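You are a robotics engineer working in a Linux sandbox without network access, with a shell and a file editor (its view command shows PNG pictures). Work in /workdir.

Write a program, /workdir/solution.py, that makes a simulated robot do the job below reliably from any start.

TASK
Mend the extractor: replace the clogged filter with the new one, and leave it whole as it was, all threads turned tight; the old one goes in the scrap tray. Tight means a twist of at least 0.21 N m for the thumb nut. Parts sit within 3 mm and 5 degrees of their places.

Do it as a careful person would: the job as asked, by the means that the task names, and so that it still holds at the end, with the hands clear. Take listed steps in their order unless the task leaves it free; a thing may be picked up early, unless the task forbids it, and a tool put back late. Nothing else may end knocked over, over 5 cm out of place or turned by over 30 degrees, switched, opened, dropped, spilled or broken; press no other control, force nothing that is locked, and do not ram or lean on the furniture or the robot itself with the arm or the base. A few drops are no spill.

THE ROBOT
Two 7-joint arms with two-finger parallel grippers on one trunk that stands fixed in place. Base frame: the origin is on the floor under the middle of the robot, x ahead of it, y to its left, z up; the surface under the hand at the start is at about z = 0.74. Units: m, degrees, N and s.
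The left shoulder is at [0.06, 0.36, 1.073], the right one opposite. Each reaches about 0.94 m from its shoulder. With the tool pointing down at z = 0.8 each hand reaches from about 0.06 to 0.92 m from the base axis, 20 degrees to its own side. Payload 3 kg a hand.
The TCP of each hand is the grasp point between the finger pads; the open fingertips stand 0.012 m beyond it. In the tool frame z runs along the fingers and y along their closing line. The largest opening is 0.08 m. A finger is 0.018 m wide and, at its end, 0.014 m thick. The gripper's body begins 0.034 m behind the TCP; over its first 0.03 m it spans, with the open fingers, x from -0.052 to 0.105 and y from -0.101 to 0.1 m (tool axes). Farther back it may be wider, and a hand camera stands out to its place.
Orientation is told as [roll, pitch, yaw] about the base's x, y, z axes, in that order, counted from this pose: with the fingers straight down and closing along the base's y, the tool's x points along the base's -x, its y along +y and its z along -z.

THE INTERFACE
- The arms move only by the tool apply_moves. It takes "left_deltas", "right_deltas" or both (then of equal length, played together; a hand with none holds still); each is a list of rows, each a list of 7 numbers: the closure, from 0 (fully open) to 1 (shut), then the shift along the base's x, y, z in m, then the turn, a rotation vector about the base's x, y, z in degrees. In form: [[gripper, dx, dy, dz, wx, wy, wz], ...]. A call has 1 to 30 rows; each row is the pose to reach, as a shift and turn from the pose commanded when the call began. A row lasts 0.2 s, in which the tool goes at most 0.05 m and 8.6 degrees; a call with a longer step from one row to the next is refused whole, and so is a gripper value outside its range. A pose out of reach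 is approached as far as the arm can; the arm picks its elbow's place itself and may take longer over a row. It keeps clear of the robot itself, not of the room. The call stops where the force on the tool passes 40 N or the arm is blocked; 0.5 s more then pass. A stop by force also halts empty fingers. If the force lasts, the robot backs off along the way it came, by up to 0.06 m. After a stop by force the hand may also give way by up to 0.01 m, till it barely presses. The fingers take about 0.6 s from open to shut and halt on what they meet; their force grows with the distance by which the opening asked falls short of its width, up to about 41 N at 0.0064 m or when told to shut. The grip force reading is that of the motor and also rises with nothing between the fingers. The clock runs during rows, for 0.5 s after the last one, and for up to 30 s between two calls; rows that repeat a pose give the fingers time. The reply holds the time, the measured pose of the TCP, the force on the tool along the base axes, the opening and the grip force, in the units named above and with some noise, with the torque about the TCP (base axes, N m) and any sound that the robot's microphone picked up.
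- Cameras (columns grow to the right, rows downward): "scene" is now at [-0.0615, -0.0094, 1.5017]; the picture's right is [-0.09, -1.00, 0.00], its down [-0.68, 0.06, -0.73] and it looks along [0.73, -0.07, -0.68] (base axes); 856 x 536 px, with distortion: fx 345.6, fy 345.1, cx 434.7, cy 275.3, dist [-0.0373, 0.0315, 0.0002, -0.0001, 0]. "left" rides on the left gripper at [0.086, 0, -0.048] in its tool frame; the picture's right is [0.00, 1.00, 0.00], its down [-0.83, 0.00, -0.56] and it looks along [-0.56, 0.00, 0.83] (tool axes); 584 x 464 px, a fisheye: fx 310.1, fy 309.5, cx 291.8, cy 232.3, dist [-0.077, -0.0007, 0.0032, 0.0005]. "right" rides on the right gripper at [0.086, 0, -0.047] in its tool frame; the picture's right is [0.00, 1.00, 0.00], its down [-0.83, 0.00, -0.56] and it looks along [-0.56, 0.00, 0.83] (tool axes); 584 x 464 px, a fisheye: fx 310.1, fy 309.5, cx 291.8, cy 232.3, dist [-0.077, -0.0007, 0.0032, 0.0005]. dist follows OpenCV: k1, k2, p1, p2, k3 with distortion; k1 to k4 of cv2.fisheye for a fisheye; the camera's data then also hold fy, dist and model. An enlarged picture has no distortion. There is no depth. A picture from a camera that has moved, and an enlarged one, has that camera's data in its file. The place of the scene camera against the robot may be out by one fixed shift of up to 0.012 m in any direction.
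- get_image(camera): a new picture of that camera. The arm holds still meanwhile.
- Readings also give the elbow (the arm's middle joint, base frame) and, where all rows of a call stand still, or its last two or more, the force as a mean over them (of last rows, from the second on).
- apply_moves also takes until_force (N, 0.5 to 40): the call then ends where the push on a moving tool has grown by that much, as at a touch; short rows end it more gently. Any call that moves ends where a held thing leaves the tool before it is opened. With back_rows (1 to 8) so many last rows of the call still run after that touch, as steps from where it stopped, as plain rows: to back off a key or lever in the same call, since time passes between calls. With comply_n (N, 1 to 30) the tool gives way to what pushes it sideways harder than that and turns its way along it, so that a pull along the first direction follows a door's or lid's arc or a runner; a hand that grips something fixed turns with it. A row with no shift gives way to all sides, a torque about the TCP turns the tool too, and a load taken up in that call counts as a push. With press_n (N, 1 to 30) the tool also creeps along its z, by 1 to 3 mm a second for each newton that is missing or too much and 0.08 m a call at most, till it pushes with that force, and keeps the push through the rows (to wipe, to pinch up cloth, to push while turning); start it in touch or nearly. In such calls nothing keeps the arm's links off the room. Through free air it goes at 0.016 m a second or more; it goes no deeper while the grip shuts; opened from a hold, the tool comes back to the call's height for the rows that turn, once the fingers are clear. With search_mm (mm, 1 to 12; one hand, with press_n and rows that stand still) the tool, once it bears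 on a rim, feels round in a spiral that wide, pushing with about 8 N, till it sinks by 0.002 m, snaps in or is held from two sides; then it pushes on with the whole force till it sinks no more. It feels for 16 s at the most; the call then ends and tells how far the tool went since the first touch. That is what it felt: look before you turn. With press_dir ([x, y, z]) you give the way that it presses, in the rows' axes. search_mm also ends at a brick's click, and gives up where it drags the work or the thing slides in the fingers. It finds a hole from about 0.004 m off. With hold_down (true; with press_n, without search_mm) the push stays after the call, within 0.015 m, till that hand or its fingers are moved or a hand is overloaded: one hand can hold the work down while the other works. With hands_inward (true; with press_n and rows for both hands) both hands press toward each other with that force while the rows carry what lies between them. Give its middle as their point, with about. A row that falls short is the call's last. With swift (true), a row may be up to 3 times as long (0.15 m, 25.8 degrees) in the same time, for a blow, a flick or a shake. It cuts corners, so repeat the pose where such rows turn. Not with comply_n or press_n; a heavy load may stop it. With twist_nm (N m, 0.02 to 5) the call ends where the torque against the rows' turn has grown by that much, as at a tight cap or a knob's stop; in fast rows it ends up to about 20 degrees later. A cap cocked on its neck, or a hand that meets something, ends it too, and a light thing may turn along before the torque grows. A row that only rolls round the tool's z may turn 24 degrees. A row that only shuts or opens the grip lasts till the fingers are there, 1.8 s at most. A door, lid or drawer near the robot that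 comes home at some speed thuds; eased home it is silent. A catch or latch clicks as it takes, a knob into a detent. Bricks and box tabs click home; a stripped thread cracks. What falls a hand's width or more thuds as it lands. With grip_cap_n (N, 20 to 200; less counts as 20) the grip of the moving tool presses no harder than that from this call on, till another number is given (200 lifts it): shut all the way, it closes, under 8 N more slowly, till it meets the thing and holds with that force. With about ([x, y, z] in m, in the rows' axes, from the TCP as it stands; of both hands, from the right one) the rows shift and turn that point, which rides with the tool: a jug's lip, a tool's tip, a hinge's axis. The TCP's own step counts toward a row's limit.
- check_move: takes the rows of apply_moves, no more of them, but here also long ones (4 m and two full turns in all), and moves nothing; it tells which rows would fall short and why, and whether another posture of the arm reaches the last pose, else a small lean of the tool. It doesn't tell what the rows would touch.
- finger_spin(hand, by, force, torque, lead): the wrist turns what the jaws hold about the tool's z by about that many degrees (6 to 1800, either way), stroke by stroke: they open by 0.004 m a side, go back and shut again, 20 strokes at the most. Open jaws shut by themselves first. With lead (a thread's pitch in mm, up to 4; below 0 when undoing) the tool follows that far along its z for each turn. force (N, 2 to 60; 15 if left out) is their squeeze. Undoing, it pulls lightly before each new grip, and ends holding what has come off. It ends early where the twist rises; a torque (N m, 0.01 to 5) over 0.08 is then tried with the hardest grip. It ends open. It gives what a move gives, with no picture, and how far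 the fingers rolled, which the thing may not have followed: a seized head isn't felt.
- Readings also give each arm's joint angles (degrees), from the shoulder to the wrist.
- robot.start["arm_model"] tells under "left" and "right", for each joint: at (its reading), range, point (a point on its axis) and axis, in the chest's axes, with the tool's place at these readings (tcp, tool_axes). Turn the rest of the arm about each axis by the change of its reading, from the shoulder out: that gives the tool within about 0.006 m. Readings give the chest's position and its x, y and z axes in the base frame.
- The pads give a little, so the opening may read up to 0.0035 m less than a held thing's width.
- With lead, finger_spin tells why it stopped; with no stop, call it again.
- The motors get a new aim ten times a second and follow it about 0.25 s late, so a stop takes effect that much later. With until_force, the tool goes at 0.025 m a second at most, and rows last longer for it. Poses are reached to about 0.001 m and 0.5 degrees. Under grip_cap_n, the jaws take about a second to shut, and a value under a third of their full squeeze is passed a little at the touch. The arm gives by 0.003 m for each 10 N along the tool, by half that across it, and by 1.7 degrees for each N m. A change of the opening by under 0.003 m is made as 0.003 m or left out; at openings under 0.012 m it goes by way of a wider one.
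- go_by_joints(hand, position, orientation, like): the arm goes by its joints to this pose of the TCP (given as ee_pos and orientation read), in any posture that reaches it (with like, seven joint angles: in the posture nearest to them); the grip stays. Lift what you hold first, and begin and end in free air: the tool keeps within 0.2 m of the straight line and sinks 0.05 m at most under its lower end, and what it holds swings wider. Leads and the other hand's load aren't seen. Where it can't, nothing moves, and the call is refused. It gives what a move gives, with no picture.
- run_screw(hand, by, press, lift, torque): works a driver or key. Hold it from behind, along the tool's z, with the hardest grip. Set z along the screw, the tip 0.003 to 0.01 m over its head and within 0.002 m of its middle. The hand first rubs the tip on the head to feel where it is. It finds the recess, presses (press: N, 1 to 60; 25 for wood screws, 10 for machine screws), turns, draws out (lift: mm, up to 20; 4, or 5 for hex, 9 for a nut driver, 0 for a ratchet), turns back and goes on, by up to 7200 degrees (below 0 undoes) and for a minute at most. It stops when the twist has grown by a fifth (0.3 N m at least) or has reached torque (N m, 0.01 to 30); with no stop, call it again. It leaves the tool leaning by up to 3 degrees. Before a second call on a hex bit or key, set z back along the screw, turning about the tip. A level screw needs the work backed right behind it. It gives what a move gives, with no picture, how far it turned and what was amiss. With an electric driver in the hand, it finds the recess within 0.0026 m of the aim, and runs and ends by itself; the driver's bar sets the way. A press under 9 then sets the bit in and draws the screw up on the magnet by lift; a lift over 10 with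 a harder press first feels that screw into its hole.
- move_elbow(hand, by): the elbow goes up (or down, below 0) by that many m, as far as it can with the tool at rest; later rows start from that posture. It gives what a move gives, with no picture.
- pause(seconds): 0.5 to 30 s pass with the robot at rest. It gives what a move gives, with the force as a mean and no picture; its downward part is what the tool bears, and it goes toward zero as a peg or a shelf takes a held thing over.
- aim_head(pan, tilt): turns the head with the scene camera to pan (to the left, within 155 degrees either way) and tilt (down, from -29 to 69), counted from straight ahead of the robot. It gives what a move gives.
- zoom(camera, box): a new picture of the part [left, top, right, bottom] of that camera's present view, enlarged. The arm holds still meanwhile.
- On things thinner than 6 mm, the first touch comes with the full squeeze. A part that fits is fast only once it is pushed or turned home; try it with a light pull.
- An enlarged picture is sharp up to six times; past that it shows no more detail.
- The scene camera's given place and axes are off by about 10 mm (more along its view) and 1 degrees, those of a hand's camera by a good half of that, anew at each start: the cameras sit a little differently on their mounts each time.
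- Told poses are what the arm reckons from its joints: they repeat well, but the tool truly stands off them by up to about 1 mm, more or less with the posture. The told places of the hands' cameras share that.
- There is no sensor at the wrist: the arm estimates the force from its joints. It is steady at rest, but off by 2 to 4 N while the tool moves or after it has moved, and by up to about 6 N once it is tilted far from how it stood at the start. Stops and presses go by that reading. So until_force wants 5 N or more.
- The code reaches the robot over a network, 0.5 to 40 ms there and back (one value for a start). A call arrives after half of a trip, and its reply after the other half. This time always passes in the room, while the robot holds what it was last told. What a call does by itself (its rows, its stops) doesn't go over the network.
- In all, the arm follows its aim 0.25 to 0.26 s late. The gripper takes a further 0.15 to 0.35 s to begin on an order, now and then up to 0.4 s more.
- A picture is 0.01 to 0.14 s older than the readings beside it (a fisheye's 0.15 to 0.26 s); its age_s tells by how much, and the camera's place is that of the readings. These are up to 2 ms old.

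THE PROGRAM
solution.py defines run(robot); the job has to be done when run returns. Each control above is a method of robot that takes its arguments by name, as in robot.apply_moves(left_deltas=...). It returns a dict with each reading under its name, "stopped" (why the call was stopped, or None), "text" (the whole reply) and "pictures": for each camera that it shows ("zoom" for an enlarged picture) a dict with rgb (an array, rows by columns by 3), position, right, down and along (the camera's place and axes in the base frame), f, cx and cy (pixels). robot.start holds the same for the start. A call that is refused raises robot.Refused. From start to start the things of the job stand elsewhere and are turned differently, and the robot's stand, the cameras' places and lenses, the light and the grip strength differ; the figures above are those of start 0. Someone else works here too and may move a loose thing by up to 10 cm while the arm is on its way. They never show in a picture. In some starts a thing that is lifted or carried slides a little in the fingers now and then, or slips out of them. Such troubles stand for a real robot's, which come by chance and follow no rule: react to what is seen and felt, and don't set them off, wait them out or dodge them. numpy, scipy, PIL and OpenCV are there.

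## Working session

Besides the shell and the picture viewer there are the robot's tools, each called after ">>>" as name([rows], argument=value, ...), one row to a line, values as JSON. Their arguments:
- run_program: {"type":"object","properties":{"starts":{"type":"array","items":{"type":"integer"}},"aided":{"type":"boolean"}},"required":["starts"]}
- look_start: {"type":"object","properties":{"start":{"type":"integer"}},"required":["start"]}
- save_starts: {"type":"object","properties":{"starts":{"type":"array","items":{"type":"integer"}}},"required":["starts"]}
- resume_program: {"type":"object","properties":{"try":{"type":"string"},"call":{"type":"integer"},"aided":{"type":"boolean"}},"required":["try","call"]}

Start 0 reads:
t: 0.0
left_ee_pos: [0.512, 0.2087, 1.0632]
left_orientation: [0.0, 0.0, -0.1]
left_wrist_force: [0.0, 0.0, 0.0]
left_moment: [0.0, 0.0, 0.0]
left_gripper_width: 0.08
left_grip_force: 0.0
left_joint angles: [13.0, -11.6, 5.3, 132.8, 1.2, 58.8, 17.5]
left_elbow: [0.0749, 0.349, 1.3991]
right_ee_pos: [0.5032, -0.2108, 1.0778]
right_orientation: [0.0, 0.1, 0.0]
right_wrist_force: [0.0, 0.0, 0.0]
right_moment: [0.0, 0.0, 0.0]
right_gripper_width: 0.08
right_grip_force: 0.0
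right_joint angles: [10.8, -14.0, 7.4, 133.0, 2.0, 61.0, 17.0]
right_elbow: [0.061, -0.3489, 1.3991]
chest position: [0.0, 0.0001, 1.0732]
chest axes: [[1.0, 0.0004, 0.0], [-0.0004, 1.0, 0.0], [0.0, 0.0, 1.0]]
head pan, tilt: [-5.2, 42.8]
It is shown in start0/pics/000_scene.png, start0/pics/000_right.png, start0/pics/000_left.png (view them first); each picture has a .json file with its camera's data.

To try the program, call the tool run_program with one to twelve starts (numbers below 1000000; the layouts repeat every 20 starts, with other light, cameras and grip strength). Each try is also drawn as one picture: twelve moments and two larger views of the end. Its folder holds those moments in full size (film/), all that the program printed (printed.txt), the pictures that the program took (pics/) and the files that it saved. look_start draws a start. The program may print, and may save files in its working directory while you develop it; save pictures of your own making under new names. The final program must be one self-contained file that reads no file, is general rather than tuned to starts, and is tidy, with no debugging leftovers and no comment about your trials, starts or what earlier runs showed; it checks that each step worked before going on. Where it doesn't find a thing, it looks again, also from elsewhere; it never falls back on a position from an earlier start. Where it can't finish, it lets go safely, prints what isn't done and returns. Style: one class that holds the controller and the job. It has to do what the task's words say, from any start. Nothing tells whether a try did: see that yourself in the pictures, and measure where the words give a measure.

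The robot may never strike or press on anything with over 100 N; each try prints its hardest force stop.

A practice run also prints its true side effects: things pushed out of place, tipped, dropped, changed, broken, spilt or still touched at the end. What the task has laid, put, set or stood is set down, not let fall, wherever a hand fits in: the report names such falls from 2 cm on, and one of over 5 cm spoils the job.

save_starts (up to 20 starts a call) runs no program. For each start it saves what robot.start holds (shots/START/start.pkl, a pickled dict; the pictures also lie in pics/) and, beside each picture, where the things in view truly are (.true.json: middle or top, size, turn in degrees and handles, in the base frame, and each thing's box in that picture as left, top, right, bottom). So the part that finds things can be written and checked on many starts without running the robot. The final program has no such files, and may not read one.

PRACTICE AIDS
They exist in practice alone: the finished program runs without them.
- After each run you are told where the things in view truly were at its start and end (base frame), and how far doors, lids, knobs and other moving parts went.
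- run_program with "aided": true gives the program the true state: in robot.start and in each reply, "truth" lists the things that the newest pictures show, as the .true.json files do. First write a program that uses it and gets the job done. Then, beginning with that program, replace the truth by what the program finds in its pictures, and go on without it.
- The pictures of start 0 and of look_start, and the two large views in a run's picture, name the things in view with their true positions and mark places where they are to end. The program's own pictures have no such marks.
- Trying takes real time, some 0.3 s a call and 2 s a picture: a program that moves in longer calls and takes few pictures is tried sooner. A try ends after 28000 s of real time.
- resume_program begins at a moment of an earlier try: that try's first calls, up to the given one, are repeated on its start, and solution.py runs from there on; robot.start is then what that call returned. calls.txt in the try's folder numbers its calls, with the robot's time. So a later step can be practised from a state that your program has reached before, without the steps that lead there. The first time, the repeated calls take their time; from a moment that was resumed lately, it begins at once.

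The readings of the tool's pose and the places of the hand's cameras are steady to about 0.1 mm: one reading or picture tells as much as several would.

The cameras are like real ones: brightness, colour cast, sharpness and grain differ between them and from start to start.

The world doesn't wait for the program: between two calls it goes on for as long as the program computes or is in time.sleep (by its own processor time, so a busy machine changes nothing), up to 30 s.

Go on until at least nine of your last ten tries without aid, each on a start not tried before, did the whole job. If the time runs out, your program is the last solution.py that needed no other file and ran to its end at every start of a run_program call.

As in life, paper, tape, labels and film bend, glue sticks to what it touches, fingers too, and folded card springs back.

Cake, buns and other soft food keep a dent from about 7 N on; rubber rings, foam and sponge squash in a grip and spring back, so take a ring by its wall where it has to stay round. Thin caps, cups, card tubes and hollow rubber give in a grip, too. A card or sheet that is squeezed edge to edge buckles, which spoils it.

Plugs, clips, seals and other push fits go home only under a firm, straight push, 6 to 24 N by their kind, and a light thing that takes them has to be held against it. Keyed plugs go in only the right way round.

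```bash
cd /workdir; ls -laR . | head -50; cat start0/pics/*.json; nproc; free -g; python3 -c "import cv2, scipy, numpy; print(cv2.__version__, scipy.__version__, numpy.__version__)"; pip list 2>/dev/null
```

```text
.:
total 16
drwxr-xr-x  4 agent agent 4096 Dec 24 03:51 .
drwxr-xr-x 22 root  root  4096 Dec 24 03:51 ..
drwxr-xr-x  2 agent agent 4096 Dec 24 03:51 pics
drwxr-xr-x  3 agent agent 4096 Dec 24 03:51 start0

./pics:
total 8
drwxr-xr-x 2 agent agent 4096 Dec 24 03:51 .
drwxr-xr-x 4 agent agent 4096 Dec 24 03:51 ..

./start0:
total 12
drwxr-xr-x 3 agent agent 4096 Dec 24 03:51 .
drwxr-xr-x 4 agent agent 4096 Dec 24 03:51 ..
drwxr-xr-x 2 agent agent 4096 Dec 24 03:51 pics

./start0/pics:
total 1484
drwxr-xr-x 2 agent agent   4096 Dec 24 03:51 .
drwxr-xr-x 3 agent agent   4096 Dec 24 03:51 ..
-rw-r--r-- 1 agent agent    273 Jan  1  1970 000_left.json
-rw-r--r-- 1 agent agent 428245 Jan  1  1970 000_left.png
-rw-r--r-- 1 agent agent    267 Jan  1  1970 000_right.json
-rw-r--r-- 1 agent agent 393053 Jan  1  1970 000_right.png
-rw-r--r-- 1 agent agent    280 Jan  1  1970 000_scene.json
-rw-r--r-- 1 agent agent 674621 Jan  1  1970 000_scene.png
{"position": [0.4261, 0.2093, 1.1106], "right": [0.0018, 1.0, -0.0003], "down": [0.8274, -0.0013, 0.5616], "along": [0.5616, -0.0012, -0.8275], "f": 310.1, "cx": 291.8, "cy": 232.3, "fy": 309.5, "dist": [-0.077, -0.0007, 0.0032, 0.0005], "model": "fisheye", "age_s": 0.202}{"position": [0.4179, -0.211, 1.125], "right": [0.0, 1.0, -0.0011], "down": [0.8278, 0.0006, 0.5611], "along": [0.5611, -0.001, -0.8278], "f": 310.1, "cx": 291.8, "cy": 232.3, "fy": 309.5, "dist": [-0.077, -0.0007, 0.0032, 0.0005], "model": "fisheye", "age_s": 0.202}{"position": [-0.0615, -0.0094, 1.5017], "right": [-0.0905, -0.9959, 0.0], "down": [-0.6767, 0.0615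, -0.7337], "along": [0.7307, -0.0664, -0.6795], "f": 345.6, "cx": 434.7, "cy": 275.3, "fy": 345.1, "dist": [-0.0373, 0.0315, 0.0002, -0.0001, 0], "model": "radial", "age_s": 0.037}2
               total        used        free      shared  buff/cache   available
Mem:               3           0           3           0           0           3
Swap:              0           0           0
4.12.0 1.16.1 2.3.5
```

View /workdir/start0/pics/000_scene.png

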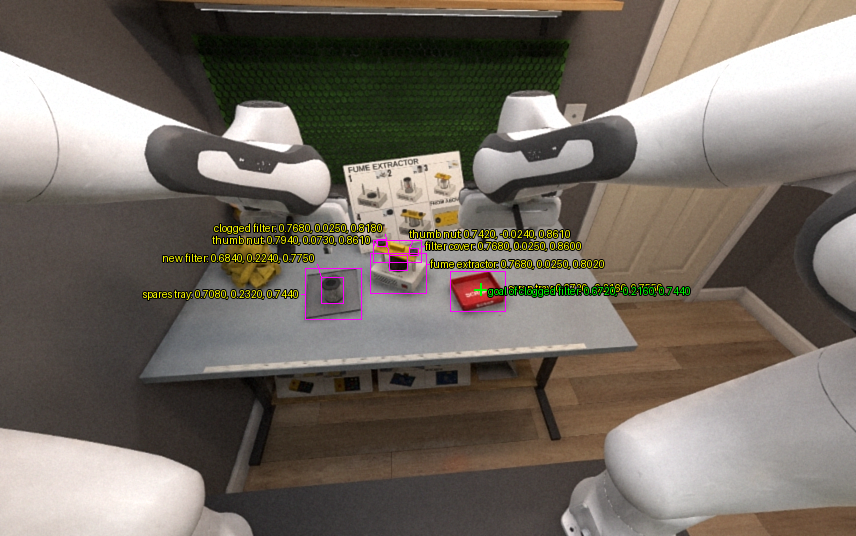

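View /workdir/start0/pics/000_right.png

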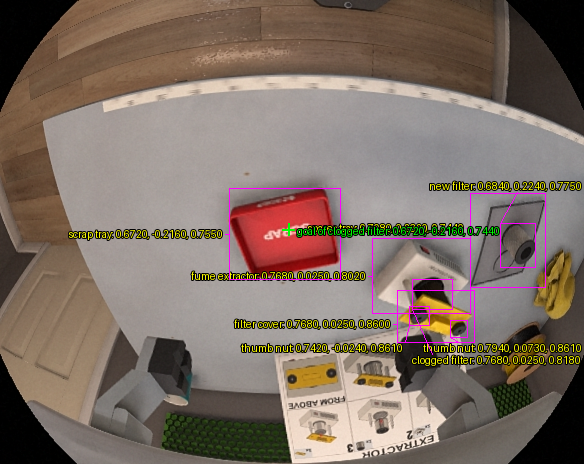

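View /workdir/start0/pics/000_left.png

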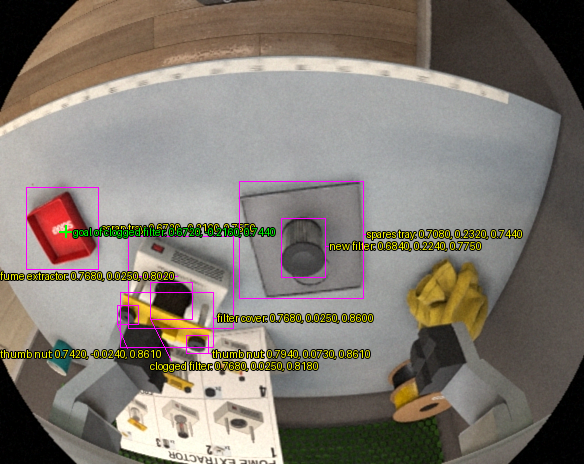

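>>> save_starts(starts=[0,1,2,3,4,5,6,7,8,9,10,11,12,13,14,15,16,17,18,19])

```text
shots/0: start.pkl, pics/000_scene.true.json, pics/000_right.true.json, pics/000_left.true.json
shots/1: start.pkl, pics/000_scene.true.json, pics/000_right.true.json, pics/000_left.true.json
shots/2: start.pkl, pics/000_scene.true.json, pics/000_right.true.json, pics/000_left.true.json
shots/3: start.pkl, pics/000_scene.true.json, pics/000_right.true.json, pics/000_left.true.json
shots/4: start.pkl, pics/000_scene.true.json, pics/000_right.true.json, pics/000_left.true.json
shots/5: start.pkl, pics/000_scene.true.json, pics/000_right.true.json, pics/000_left.true.json
shots/6: start.pkl, pics/000_scene.true.json, pics/000_right.true.json, pics/000_left.true.json
shots/7: start.pkl, pics/000_scene.true.json, pics/000_right.true.json, pics/000_left.true.json
shots/8: start.pkl, pics/000_scene.true.json, pics/000_right.true.json, pics/000_left.true.json
shots/9: start.pkl, pics/000_scene.true.json, pics/000_right.true.json, pics/000_left.true.json
shots/10: start.pkl, pics/000_scene.true.json, pics/000_right.true.json, pics/000_left.true.json
shots/11: start.pkl, pics/000_scene.true.json, pics/000_right.true.json, pics/000_left.true.json
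shots/12: start.pkl, pics/000_scene.true.json, pics/000_right.true.json, pics/000_left.true.json
shots/13: start.pkl, pics/000_scene.true.json, pics/000_right.true.json, pics/000_left.true.json
shots/14: start.pkl, pics/000_scene.true.json, pics/000_right.true.json, pics/000_left.true.json
shots/15: start.pkl, pics/000_scene.true.json, pics/000_right.true.json, pics/000_left.true.json
shots/16: start.pkl, pics/000_scene.true.json, pics/000_right.true.json, pics/000_left.true.json
shots/17: start.pkl, pics/000_scene.true.json, pics/000_right.true.json, pics/000_left.true.json
shots/18: start.pkl, pics/000_scene.true.json, pics/000_right.true.json, pics/000_left.true.json
shots/19: start.pkl, pics/000_scene.true.json, pics/000_right.true.json, pics/000_left.true.json
```

```bash
cd /workdir; cat > solution.py <<'E'
import numpy as np, json
def run(robot):
    s=robot.start
    for k,v in s.items():
        if k!='pictures': print(k, v)
    print({k:{a:b for a,b in v.items() if a!='rgb'} for k,v in s['pictures'].items()})
    r=robot.zoom(camera='scene', box=[335,140,475,260])
    print({k:{a:(b if a!='rgb' else b.shape) for a,b in v.items()} for k,v in r['pictures'].items()})
    print(r['text'])
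    r=robot.zoom(camera='scene', box=[350,225,450,305])
    r=robot.zoom(camera='left', box=[110,230,250,360])
    r=robot.zoom(camera='left', box=[230,170,380,310])
    r=robot.zoom(camera='right', box=[270,330,450,464])
    r=robot.zoom(camera='right', box=[360,230,490,350])
    print(r.keys())
    print(dir(robot))
E
```

```text
(no output)
```

>>> run_program(starts=[0], aided=true)

```text
start 0: the program ran to its end; ended at 0 s after 6 calls; force stops 0; side effects: none; picture: runs/002_start0/film.png
truly, at the start (base frame, m): fume extractor middle [0.768, 0.025, 0.802], turned -118.0 degrees; new filter middle [0.684, 0.224, 0.775], turned 39.0 degrees; filter cover middle [0.768, 0.025, 0.86], turned -118.0 degrees; thumb nut middle [0.794, 0.073, 0.861], turned -118.0 degrees; thumb nut middle [0.742, -0.024, 0.861], turned -118.0 degrees; clogged filter middle [0.768, 0.025, 0.818], turned -118.0 degrees; scrap tray inside top [0.672, -0.216, 0.744], turned -77.0 degrees; scrap tray middle [0.672, -0.216, 0.755], turned -77.0 degrees; spares tray middle [0.708, 0.232, 0.744], turned -82.0 degrees
truly, at the end (base frame, m): fume extractor middle [0.768, 0.025, 0.802], turned -118.0 degrees; new filter middle [0.684, 0.224, 0.775], turned 39.0 degrees; filter cover middle [0.768, 0.025, 0.86], turned -118.0 degrees; thumb nut middle [0.794, 0.073, 0.861], turned -118.0 degrees; thumb nut middle [0.742, -0.024, 0.861], turned -118.0 degrees; clogged filter middle [0.768, 0.025, 0.818], turned -118.0 degrees; scrap tray inside top [0.672, -0.216, 0.744], turned -77.0 degrees; scrap tray middle [0.672, -0.216, 0.755], turned -77.0 degrees; spares tray middle [0.708, 0.232, 0.744], turned -82.0 degrees
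174.0], [-164.0, 164.0], [-33.0, 179.0], [-209.0, 119.0]], 'point': [[0.06, -0.36, 0.0], [0.06, -0.36, 0.0], [-0.0152, -0.3744, 0.3066], [0.0608, -0.3491, 0.3264], [0.4193, -0.2366, 0.2118], [0.4193, -0.2366, 0.2118], [0.5033, -0.211, 0.1047]], 'axis': [[0.0, 0.0, 1.0], [-0.1876, 0.9822, 0.0], [-0.2379, -0.0454, 0.9702], [-0.3082, 0.9508, -0.031], [0.8359, 0.2551, -0.486], [-0.2921, 0.9564, -0.0005], [-0.001, -0.0008, -1.0]], 'slides': [False, False, False, False, False, False, False], 'tcp': [0.5032, -0.2111, 0.0047], 'tool_axes': [[-1.0, 0.0002, 0.001], [0.0002, 1.0, -0.0008], [-0.001, -0.0008, -1.0]]}}
{'scene': {'position': array([-0.0615, -0.0094,  1.5017]), 'right': array([-0.0905, -0.9959,  0.    ]), 'down': array([-0.6767,  0.0615, -0.7337]), 'along': array([ 0.7307, -0.0664, -0.6795]), 'f': 345.6, 'cx': 434.7, 'cy': 275.3, 'fy': 345.1, 'dist': array([-0.0373,  0.0315,  0.0002, -0.0001,  0.    ]), 'model': 'radial', 'age_s': 0.037}, 'right': {'position': array([ 0.4179, -0.211 ,  1.125 ]), 'right': array([ 0.    ,  1.    , -0.0011]), 'down': array([8.278e-01, 6.000e-04, 5.611e-01]), 'along': array([ 0.5611, -0.001 , -0.8278]), 'f': 310.1, 'cx': 291.8, 'cy': 232.3, 'fy': 309.5, 'dist': array([-0.077 , -0.0007,  0.0032,  0.0005]), 'model': 'fisheye', 'age_s': 0.202}, 'left': {'position': array([0.4261, 0.2093, 1.1106]), 'right': array([ 1.8e-03,  1.0e+00, -3.0e-04]), 'down': array([ 0.8274, -0.0013,  0.5616]), 'along': array([ 0.5616, -0.0012, -0.8275]), 'f': 310.1, 'cx': 291.8, 'cy': 232.3, 'fy': 309.5, 'dist': array([-0.077 , -0.0007,  0.0032,  0.0005]), 'model': 'fisheye', 'age_s': 0.202}}
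{'zoom': {'position': array([-0.0615, -0.0094,  1.5017]), 'right': array([-0.0908, -0.9959,  0.    ]), 'down': array([-0.6767,  0.0617, -0.7337]), 'along': array([ 0.7307, -0.0666, -0.6795]), 'f': 1530.7, 'cx': 560.6, 'cy': 604.3, 'age_s': 0.044, 'rgb': (537, 856, 3)}}
4.43 times; it has an f, cx and cy of its own
dict_keys(['stopped', 'text', '3.01 times; it has an f, cx and cy of its own', 'truth', 'pictures'])
['Refused', '__class__', '__delattr__', '__dict__', '__dir__', '__doc__', '__eq__', '__firstlineno__', '__format__', '__ge__', '__getattr__', '__getattribute__', '__getstate__', '__gt__', '__hash__', '__init__', '__init_subclass__', '__le__', '__lt__', '__module__', '__ne__', '__new__', '__reduce__', '__reduce_ex__', '__repr__', '__setattr__', '__sizeof__', '__static_attributes__', '__str__', '__subclasshook__', '__weakref__', '_answer', '_n', 'start']
```

```bash
cd /workdir; ls -R runs/002_start0 | head -40; cat runs/002_start0/printed.txt | cut -c1-3000; cat shots/0/pics/000_scene.true.json; ls shots/0/pics
```

```text
runs/002_start0:
calls.txt
film
film.png
pics
printed.txt
solution.py

runs/002_start0/film:
00_0s.png
01_0s.png
02_0s.png
03_0s.png
04_0s.png
05_0s.png
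06_0s.png
07_0s.png
08_0s.png
09_0s.png
10_0s.png
11_0s.png

runs/002_start0/pics:
000_left.json
000_left.png
000_right.json
000_right.png
000_scene.json
000_scene.png
001_zoom.json
001_zoom.png
002_zoom.json
002_zoom.png
003_zoom.json
003_zoom.png
004_zoom.json
004_zoom.png
005_zoom.json
005_zoom.png
006_zoom.json
stopped None
text t: 0.0
left_ee_pos: [0.512, 0.2087, 1.0632]
left_orientation: [0.0, 0.0, -0.1]
left_wrist_force: [0.0, 0.0, 0.0]
left_moment: [0.0, 0.0, 0.0]
left_gripper_width: 0.08
left_grip_force: 0.0
left_joint angles: [13.0, -11.6, 5.3, 132.8, 1.2, 58.8, 17.5]
left_elbow: [0.0749, 0.349, 1.3991]
right_ee_pos: [0.5032, -0.2108, 1.0778]
right_orientation: [0.0, 0.1, 0.0]
right_wrist_force: [0.0, 0.0, 0.0]
right_moment: [0.0, 0.0, 0.0]
right_gripper_width: 0.08
right_grip_force: 0.0
right_joint angles: [10.8, -14.0, 7.4, 133.0, 2.0, 61.0, 17.0]
right_elbow: [0.061, -0.3489, 1.3991]
chest position: [0.0, 0.0001, 1.0732]
chest axes: [[1.0, 0.0004, 0.0], [-0.0004, 1.0, 0.0], [0.0, 0.0, 1.0]]
head pan, tilt: [-5.2, 42.8]
t 0.0
left_ee_pos [0.512, 0.2087, 1.0632]
left_orientation [0.0, 0.0, -0.1]
left_wrist_force [0.0, 0.0, 0.0]
left_moment [0.0, 0.0, 0.0]
left_gripper_width 0.08
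left_grip_force 0.0
left_joint angles [13.0, -11.6, 5.3, 132.8, 1.2, 58.8, 17.5]
left_elbow [0.0749, 0.349, 1.3991]
right_ee_pos [0.5032, -0.2108, 1.0778]
right_orientation [0.0, 0.1, 0.0]
right_wrist_force [0.0, 0.0, 0.0]
right_moment [0.0, 0.0, 0.0]
right_gripper_width 0.08
right_grip_force 0.0
right_joint angles [10.8, -14.0, 7.4, 133.0, 2.0, 61.0, 17.0]
right_elbow [0.061, -0.3489, 1.3991]
chest position [0.0, 0.0001, 1.0732]
chest axes [[1.0, 0.0004, 0.0], [-0.0004, 1.0, 0.0], [0.0, 0.0, 1.0]]
head pan, tilt [-5.2, 42.8]
truth [{'name': 'fume extractor', 'centre': [0.768, 0.025, 0.802], 'size': [0.152, 0.108, 0.124], 'yaw': -118.0, 'tilt': 0, 'foot_top_z': [0.74, 0.864]}, {'name': 'new filter', 'centre': [0.684, 0.224, 0.775], 'size': [0.056, 0.056, 0.06], 'yaw': 39.0, 'tilt': 0, 'foot_top_z': [0.745, 0.805]}, {'name': 'filter cover', 'centre': [0.768, 0.025, 0.86], 'size': [0.136, 0.058, 0.023], 'yaw': -118.0, 'tilt': 0, 'foot_top_z': [0.848, 0.871]}, {'name': 'thumb nut', 'centre': [0.794, 0.073, 0.861], 'size': [0.028, 0.028, 0.015], 'yaw': -118.0, 'tilt': 0, 'foot_top_z': [0.853, 0.868]}, {'name': 'thumb nut', 'centre': [0.742, -0.024, 0.861], 'size': [0.028, 0.028, 0.015], 'yaw': -118.0, 'tilt': 0, 'foot_top_z': [0.853, 0.868]}, {'name': 'clogged filter', 'centre': [0.768, 0.025, 0.818], 'size': [0.056, 0.056, 0.06], 'yaw': -118.0, 'tilt': 0, 'foot_top_z': [0.788, 0.848]}, {'name': 'scrap tray inside', 'top': [0.672, -0.216, 0.744], 'size': [0.13, 0.11], 'yaw': -77.0}, {'name': 'scrap tray', 'centre': [0.672, -0.216, 0.755], 'size': [0.14, 0.12, 0.03], 'yaw': -77.0, 'tilt': 0, 'foot_top_z': [0.74, 0.77]}, {'name': 'spares tray', 'centre': [0.708, 0.232, 0.744], 'size': [0.16, 0.19, 0.009], 'yaw': -82.0, 'tilt': 0, 'foot_top_z': [0.74, 0.749]}]
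arm_model {'left': {'at': [12.99, -11.56, 5.33, 132.78, 1.24, 58.77, 17.45], 'range': [[-164.0, 164.0], [-99.0, 99.0], [-164.0, 164.0], [6.0, 174.0], [-164.0, 164.0], [-33.0, 179.0], [-209.0, 119.0]], 'point': [[0.06, 0.36, 0.0], [0.06, 0.36, 0.0], [-0.0017, 0.3742, 0.3096], [0.075, 0.3487, 0.3261], [0.4282, 0.235, 0.1973], [0.4282, 0.235, 0.1973], [0.512, 0.2085, 0.0902]], 'axis': [[0.0, 0.0, -1.0], [0.2249, 0.9744, 0.0], [0.1953, -0.0451, -0.9797], [0.3125, 0.9497, 0.0186], [-0.815, 0.258, 0.5189], [0.3018, 0.9534, 0.0], [0.0006, -0.0002, 1.0]], 'slides': [False, False, False, False, False, False, False], 'tcp': [0.512, 0.2085, -0.0098], 'tool_axes': [[-1.0, 0.002, 0.0006], [0.002, 1.0, 0.0002], [-0.0006, 0.0002, -1.0]]}, 'right': {'at': [10.81, -14.02, 7.36, 133.0, 2.0, 60.99, 17.0], 'range': [[-164.0, 164.0], [-99.0, 99.0], [-164.0, 164.0], [6.0, 174.0], [-164.0, 164.0], [-33.0, 179.0], [-209.0, 119.0]], 'point': [[0.06, -0.36, 0.0], [0.06, -0.36, 0.0], [-0.0152, -0.3744, 0.3066], [0.0608, -0.3491, 0.3264], [0.4193, -0.2366, 0.2118], [0.4193, -0.2366, 0.2118], [0.5033, -0.211, 0.1047]], 'axis': [[0.0, 0.0, 1.0], [-0.1876, 0.9822, 0.0], [-0.2379, -0.0454, 0.9702], [-0.3082, 0.9508, -0.031], [0.8359, 0.2551, -0.486], [-0.2921, 0.9564, -0.0005], [-0.001, -0.0008, -1.0]], 'slides': [False, False, False, False, False, False, False], 'tcp': [0.5032, -0.2111, 0.0047], 'tool_axes': [[-1.0, 0.0002, 0.001], [0.0002, 1.0, -0.0008], [-0.001, -0.0008, -1.0]]}}
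{'scene': {'position': array([-0.0615, -0.0094,  1.5017]), 'right': array([-0.0905, -0.9959,  0.    ]), 'down': array([-0.6767,  0.0615, -0.7337]), 'along': array([ 0.7307, -0.0664, -0.6795]), 'f': 345.6, 'cx': 434.7, 'cy': 275.3, 'fy': 345.1, 'dist': array([-0.0373,  0.0315,  0.0002, -0.0001,  0.    ]), 'model': 'radial', 'age_s': 0.037}, 'right': {'position': array([ 0.4179, -0.211 ,  1.125 ]), 'right': array([ 0.    ,  1.    , -0.0011]), 'down': array([8.278e-01, 6.000e-04, 5.611e-01]), 'along': array([ 0.5611, -0.001 , -0.8278]), 'f': 310.1, 'cx': 291.8, 'cy': 232.3, 'fy': 309.5, 'dist': array([-0.077 , -0.0007,  0.0032,  0.0005]), 'model': 'fisheye', 'age_s': 0.202}, 'left': {'position': array([0.4261, 0.2093, 1.1106]), 'right': array([ 1.8e-03,  1.0e+00, -3.0e-04]), 'down': array([ 0.8274, -0.0013,  0.5616]), 'along': array([ 0.5616, -0.0012, -0.8275]), 'f': 310.1, 'cx': 291.8, 'cy': 232.3, 'fy': 309.5, 'dist': array([-0.077 , -0.0007,  0.0032,  0.0005]), 'model': 'fisheye', 'age_s': 0.202}}
{'zoom': {'position': array([-0.0615, -0.0094,  1.5017]), 'right': array([-0.0908, -0.9959,  0.    ]), 'down': array([-0.6767,  0.0617, -0.7337]), 'along': array([ 0.7307, -0.0666, -0.6795]), 'f': 1530.7, 'cx': 560.6, 'cy': 604.3, 'age_s': 0.044, 'rgb': (537, 856, 3)}}
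4.43 times; it has an f, cx and cy of its own
dict_keys(['stopped', 'text', '3.01 times; it has an f, cx and cy of its own', 'truth', 'pictures'])
['Refused', '__class__', '__delattr__', '__dict__', '__dir__', '__doc__', '__eq__', '__firstlineno__', '__format__', '__ge__', '__getattr__', '__getattribute__', '__getstate__', '__gt__', '__hash__', '__init__', '__init_subclass__', '__le__', '__lt__', '__module__', '__ne__', '__new__', '__reduce__', '__reduce_ex__', '__repr__', '__setattr__', '__sizeof__', '__static_attributes__', '__str__', '__subclasshook__', '__weakref__', '_answer', '_n', 'start']
{"time_s": 0.0, "things": [{"name": "fume extractor", "centre": [0.768, 0.025, 0.802], "size": [0.152, 0.108, 0.124], "yaw": -118.0, "tilt": 0, "foot_top_z": [0.74, 0.864], "box": [370, 253, 426, 293]}, {"name": "new filter", "centre": [0.684, 0.224, 0.775], "size": [0.056, 0.056, 0.06], "yaw": 39.0, "tilt": 0, "foot_top_z": [0.745, 0.805], "box": [321, 277, 343, 303]}, {"name": "filter cover", "centre": [0.768, 0.025, 0.86], "size": [0.136, 0.058, 0.023], "yaw": -118.0, "tilt": 0, "foot_top_z": [0.848, 0.871], "box": [373, 240, 421, 262]}, {"name": "thumb nut", "centre": [0.794, 0.073, 0.861], "size": [0.028, 0.028, 0.015], "yaw": -118.0, "tilt": 0, "foot_top_z": [0.853, 0.868], "box": [377, 239, 386, 246]}, {"name": "thumb nut", "centre": [0.742, -0.024, 0.861], "size": [0.028, 0.028, 0.015], "yaw": -118.0, "tilt": 0, "foot_top_z": [0.853, 0.868], "box": [409, 248, 418, 255]}, {"name": "clogged filter", "centre": [0.768, 0.025, 0.818], "size": [0.056, 0.056, 0.06], "yaw": -118.0, "tilt": 0, "foot_top_z": [0.788, 0.848], "box": [389, 255, 407, 270]}, {"name": "scrap tray inside", "top": [0.672, -0.216, 0.744], "size": [0.13, 0.11], "yaw": -77.0}, {"name": "scrap tray", "centre":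 [0.672, -0.216, 0.755], "size": [0.14, 0.12, 0.03], "yaw": -77.0, "tilt": 0, "foot_top_z": [0.74, 0.77], "box": [450, 271, 505, 311]}, {"name": "spares tray", "centre": [0.708, 0.232, 0.744], "size": [0.16, 0.19, 0.009], "yaw": -82.0, "tilt": 0, "foot_top_z": [0.74, 0.749], "box": [305, 268, 361, 319]}]}000_left.json
000_left.png
000_left.true.json
000_right.json
000_right.png
000_right.true.json
000_scene.json
000_scene.png
000_scene.true.json
```

View /workdir/runs/002_start0/pics/001_zoom.png

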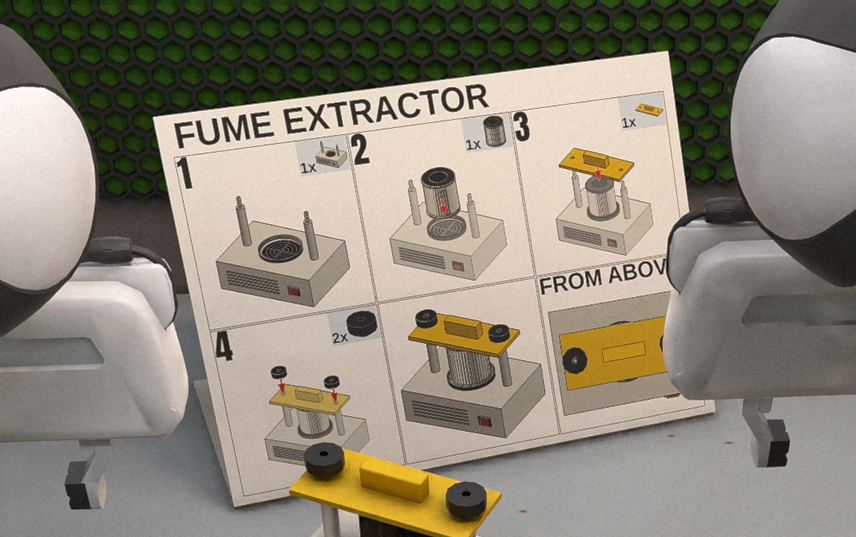

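View /workdir/runs/002_start0/pics/002_zoom.png

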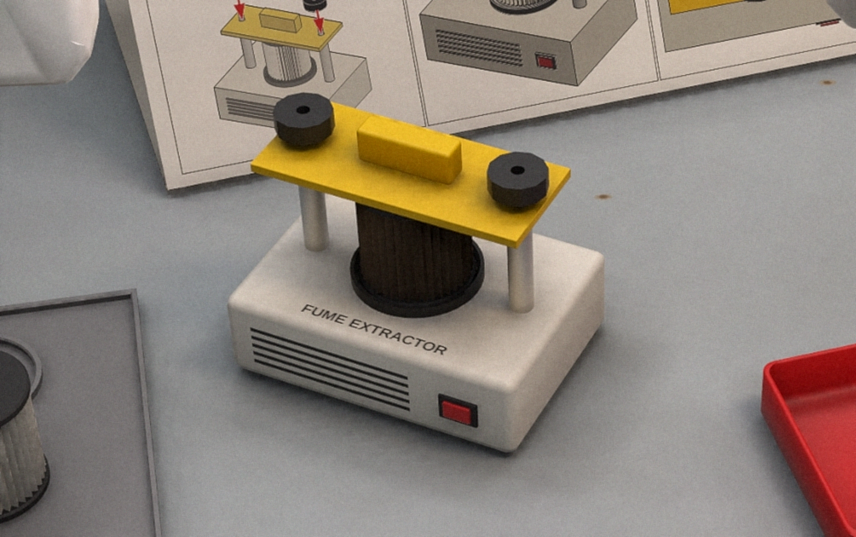

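View /workdir/runs/002_start0/pics/003_zoom.png

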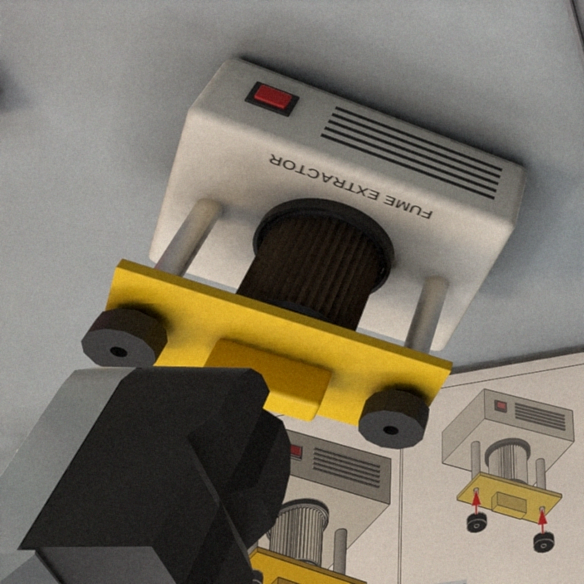

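View /workdir/runs/002_start0/pics/004_zoom.png

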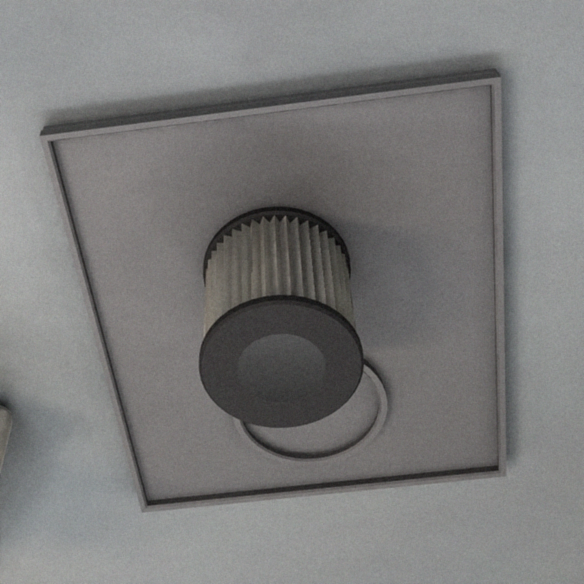

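```bash
cd /workdir; cat > lay.py <<'E'
import json,pickle
for s in range(20):
    T={}
    for c in ['scene','left','right']:
        for t in json.load(open(f'shots/{s}/pics/000_{c}.true.json'))['things']:
            T[(t['name'],tuple(t.get('centre',t.get('top'))))]=t
    st=pickle.load(open(f'shots/{s}/start.pkl','rb'))
    print('---',s, st['left_ee_pos'],st['right_ee_pos'],st['head pan, tilt'],st['chest position'])
    for k,t in sorted(T.items()):
        if 'inside' in k[0]: continue
        print('  ',k[0],k[1],t['size'],t['yaw'],t.get('tilt'),t.get('foot_top_z'))
E
python3 lay.py
```

```text
--- 0 [0.512, 0.2087, 1.0632] [0.5032, -0.2108, 1.0778] [-5.2, 42.8] [0.0, 0.0001, 1.0732]
   clogged filter (0.768, 0.025, 0.818) [0.056, 0.056, 0.06] -118.0 0 [0.788, 0.848]
   filter cover (0.768, 0.025, 0.86) [0.136, 0.058, 0.023] -118.0 0 [0.848, 0.871]
   fume extractor (0.768, 0.025, 0.802) [0.152, 0.108, 0.124] -118.0 0 [0.74, 0.864]
   new filter (0.684, 0.224, 0.775) [0.056, 0.056, 0.06] 39.0 0 [0.745, 0.805]
   scrap tray (0.672, -0.216, 0.755) [0.14, 0.12, 0.03] -77.0 0 [0.74, 0.77]
   spares tray (0.708, 0.232, 0.744) [0.16, 0.19, 0.009] -82.0 0 [0.74, 0.749]
   thumb nut (0.742, -0.024, 0.861) [0.028, 0.028, 0.015] -118.0 0 [0.853, 0.868]
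   thumb nut (0.794, 0.073, 0.861) [0.028, 0.028, 0.015] -118.0 0 [0.853, 0.868]
--- 1 [0.4744, 0.3272, 1.0766] [0.5233, -0.0955, 1.1025] [2.4, 42.4] [0.0002, 0.0001, 1.073]
   clogged filter (0.754, 0.101, 0.818) [0.056, 0.056, 0.06] -130.0 0 [0.788, 0.848]
   filter cover (0.754, 0.101, 0.86) [0.136, 0.058, 0.023] -130.0 0 [0.848, 0.871]
   fume extractor (0.754, 0.101, 0.802) [0.152, 0.108, 0.124] -130.0 0 [0.74, 0.864]
   new filter (0.739, 0.312, 0.775) [0.056, 0.056, 0.06] 130.0 0 [0.745, 0.805]
   scrap tray (0.659, -0.114, 0.755) [0.14, 0.12, 0.03] -91.0 0 [0.74, 0.77]
   spares tray (0.745, 0.364, 0.744) [0.16, 0.19, 0.009] -64.0 0 [0.74, 0.749]
   thumb nut (0.719, 0.059, 0.861) [0.028, 0.028, 0.015] -130.0 0 [0.853, 0.868]
   thumb nut (0.789, 0.143, 0.861) [0.028, 0.028, 0.015] -130.0 0 [0.853, 0.868]
--- 2 [0.6048, 0.2855, 1.0386] [0.581, -0.2114, 1.0463] [2.9, 43.4] [-0.0002, -0.0001, 1.0731]
   clogged filter (0.748, 0.062, 0.818) [0.056, 0.056, 0.06] -110.0 0 [0.788, 0.848]
   filter cover (0.748, 0.062, 0.86) [0.136, 0.058, 0.023] -110.0 0 [0.848, 0.871]
   fume extractor (0.748, 0.062, 0.802) [0.152, 0.108, 0.124] -110.0 0 [0.74, 0.864]
   new filter (0.666, 0.276, 0.775) [0.056, 0.056, 0.06] -97.0 0 [0.745, 0.805]
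   scrap tray (0.611, -0.166, 0.755) [0.14, 0.12, 0.03] -97.0 0 [0.74, 0.77]
   spares tray (0.622, 0.282, 0.744) [0.16, 0.19, 0.009] -97.0 0 [0.74, 0.749]
   thumb nut (0.729, 0.01, 0.861) [0.028, 0.028, 0.015] -110.0 0 [0.853, 0.868]
   thumb nut (0.767, 0.113, 0.861) [0.028, 0.028, 0.015] -110.0 0 [0.853, 0.868]Traceback (most recent call last):
  File "/workdir/lay.py", line 11, in <module>
    print('  ',k[0],k[1],t['size'],t['yaw'],t.get('tilt'),t.get('foot_top_z'))
                         ~^^^^^^^^
KeyError: 'size'
```

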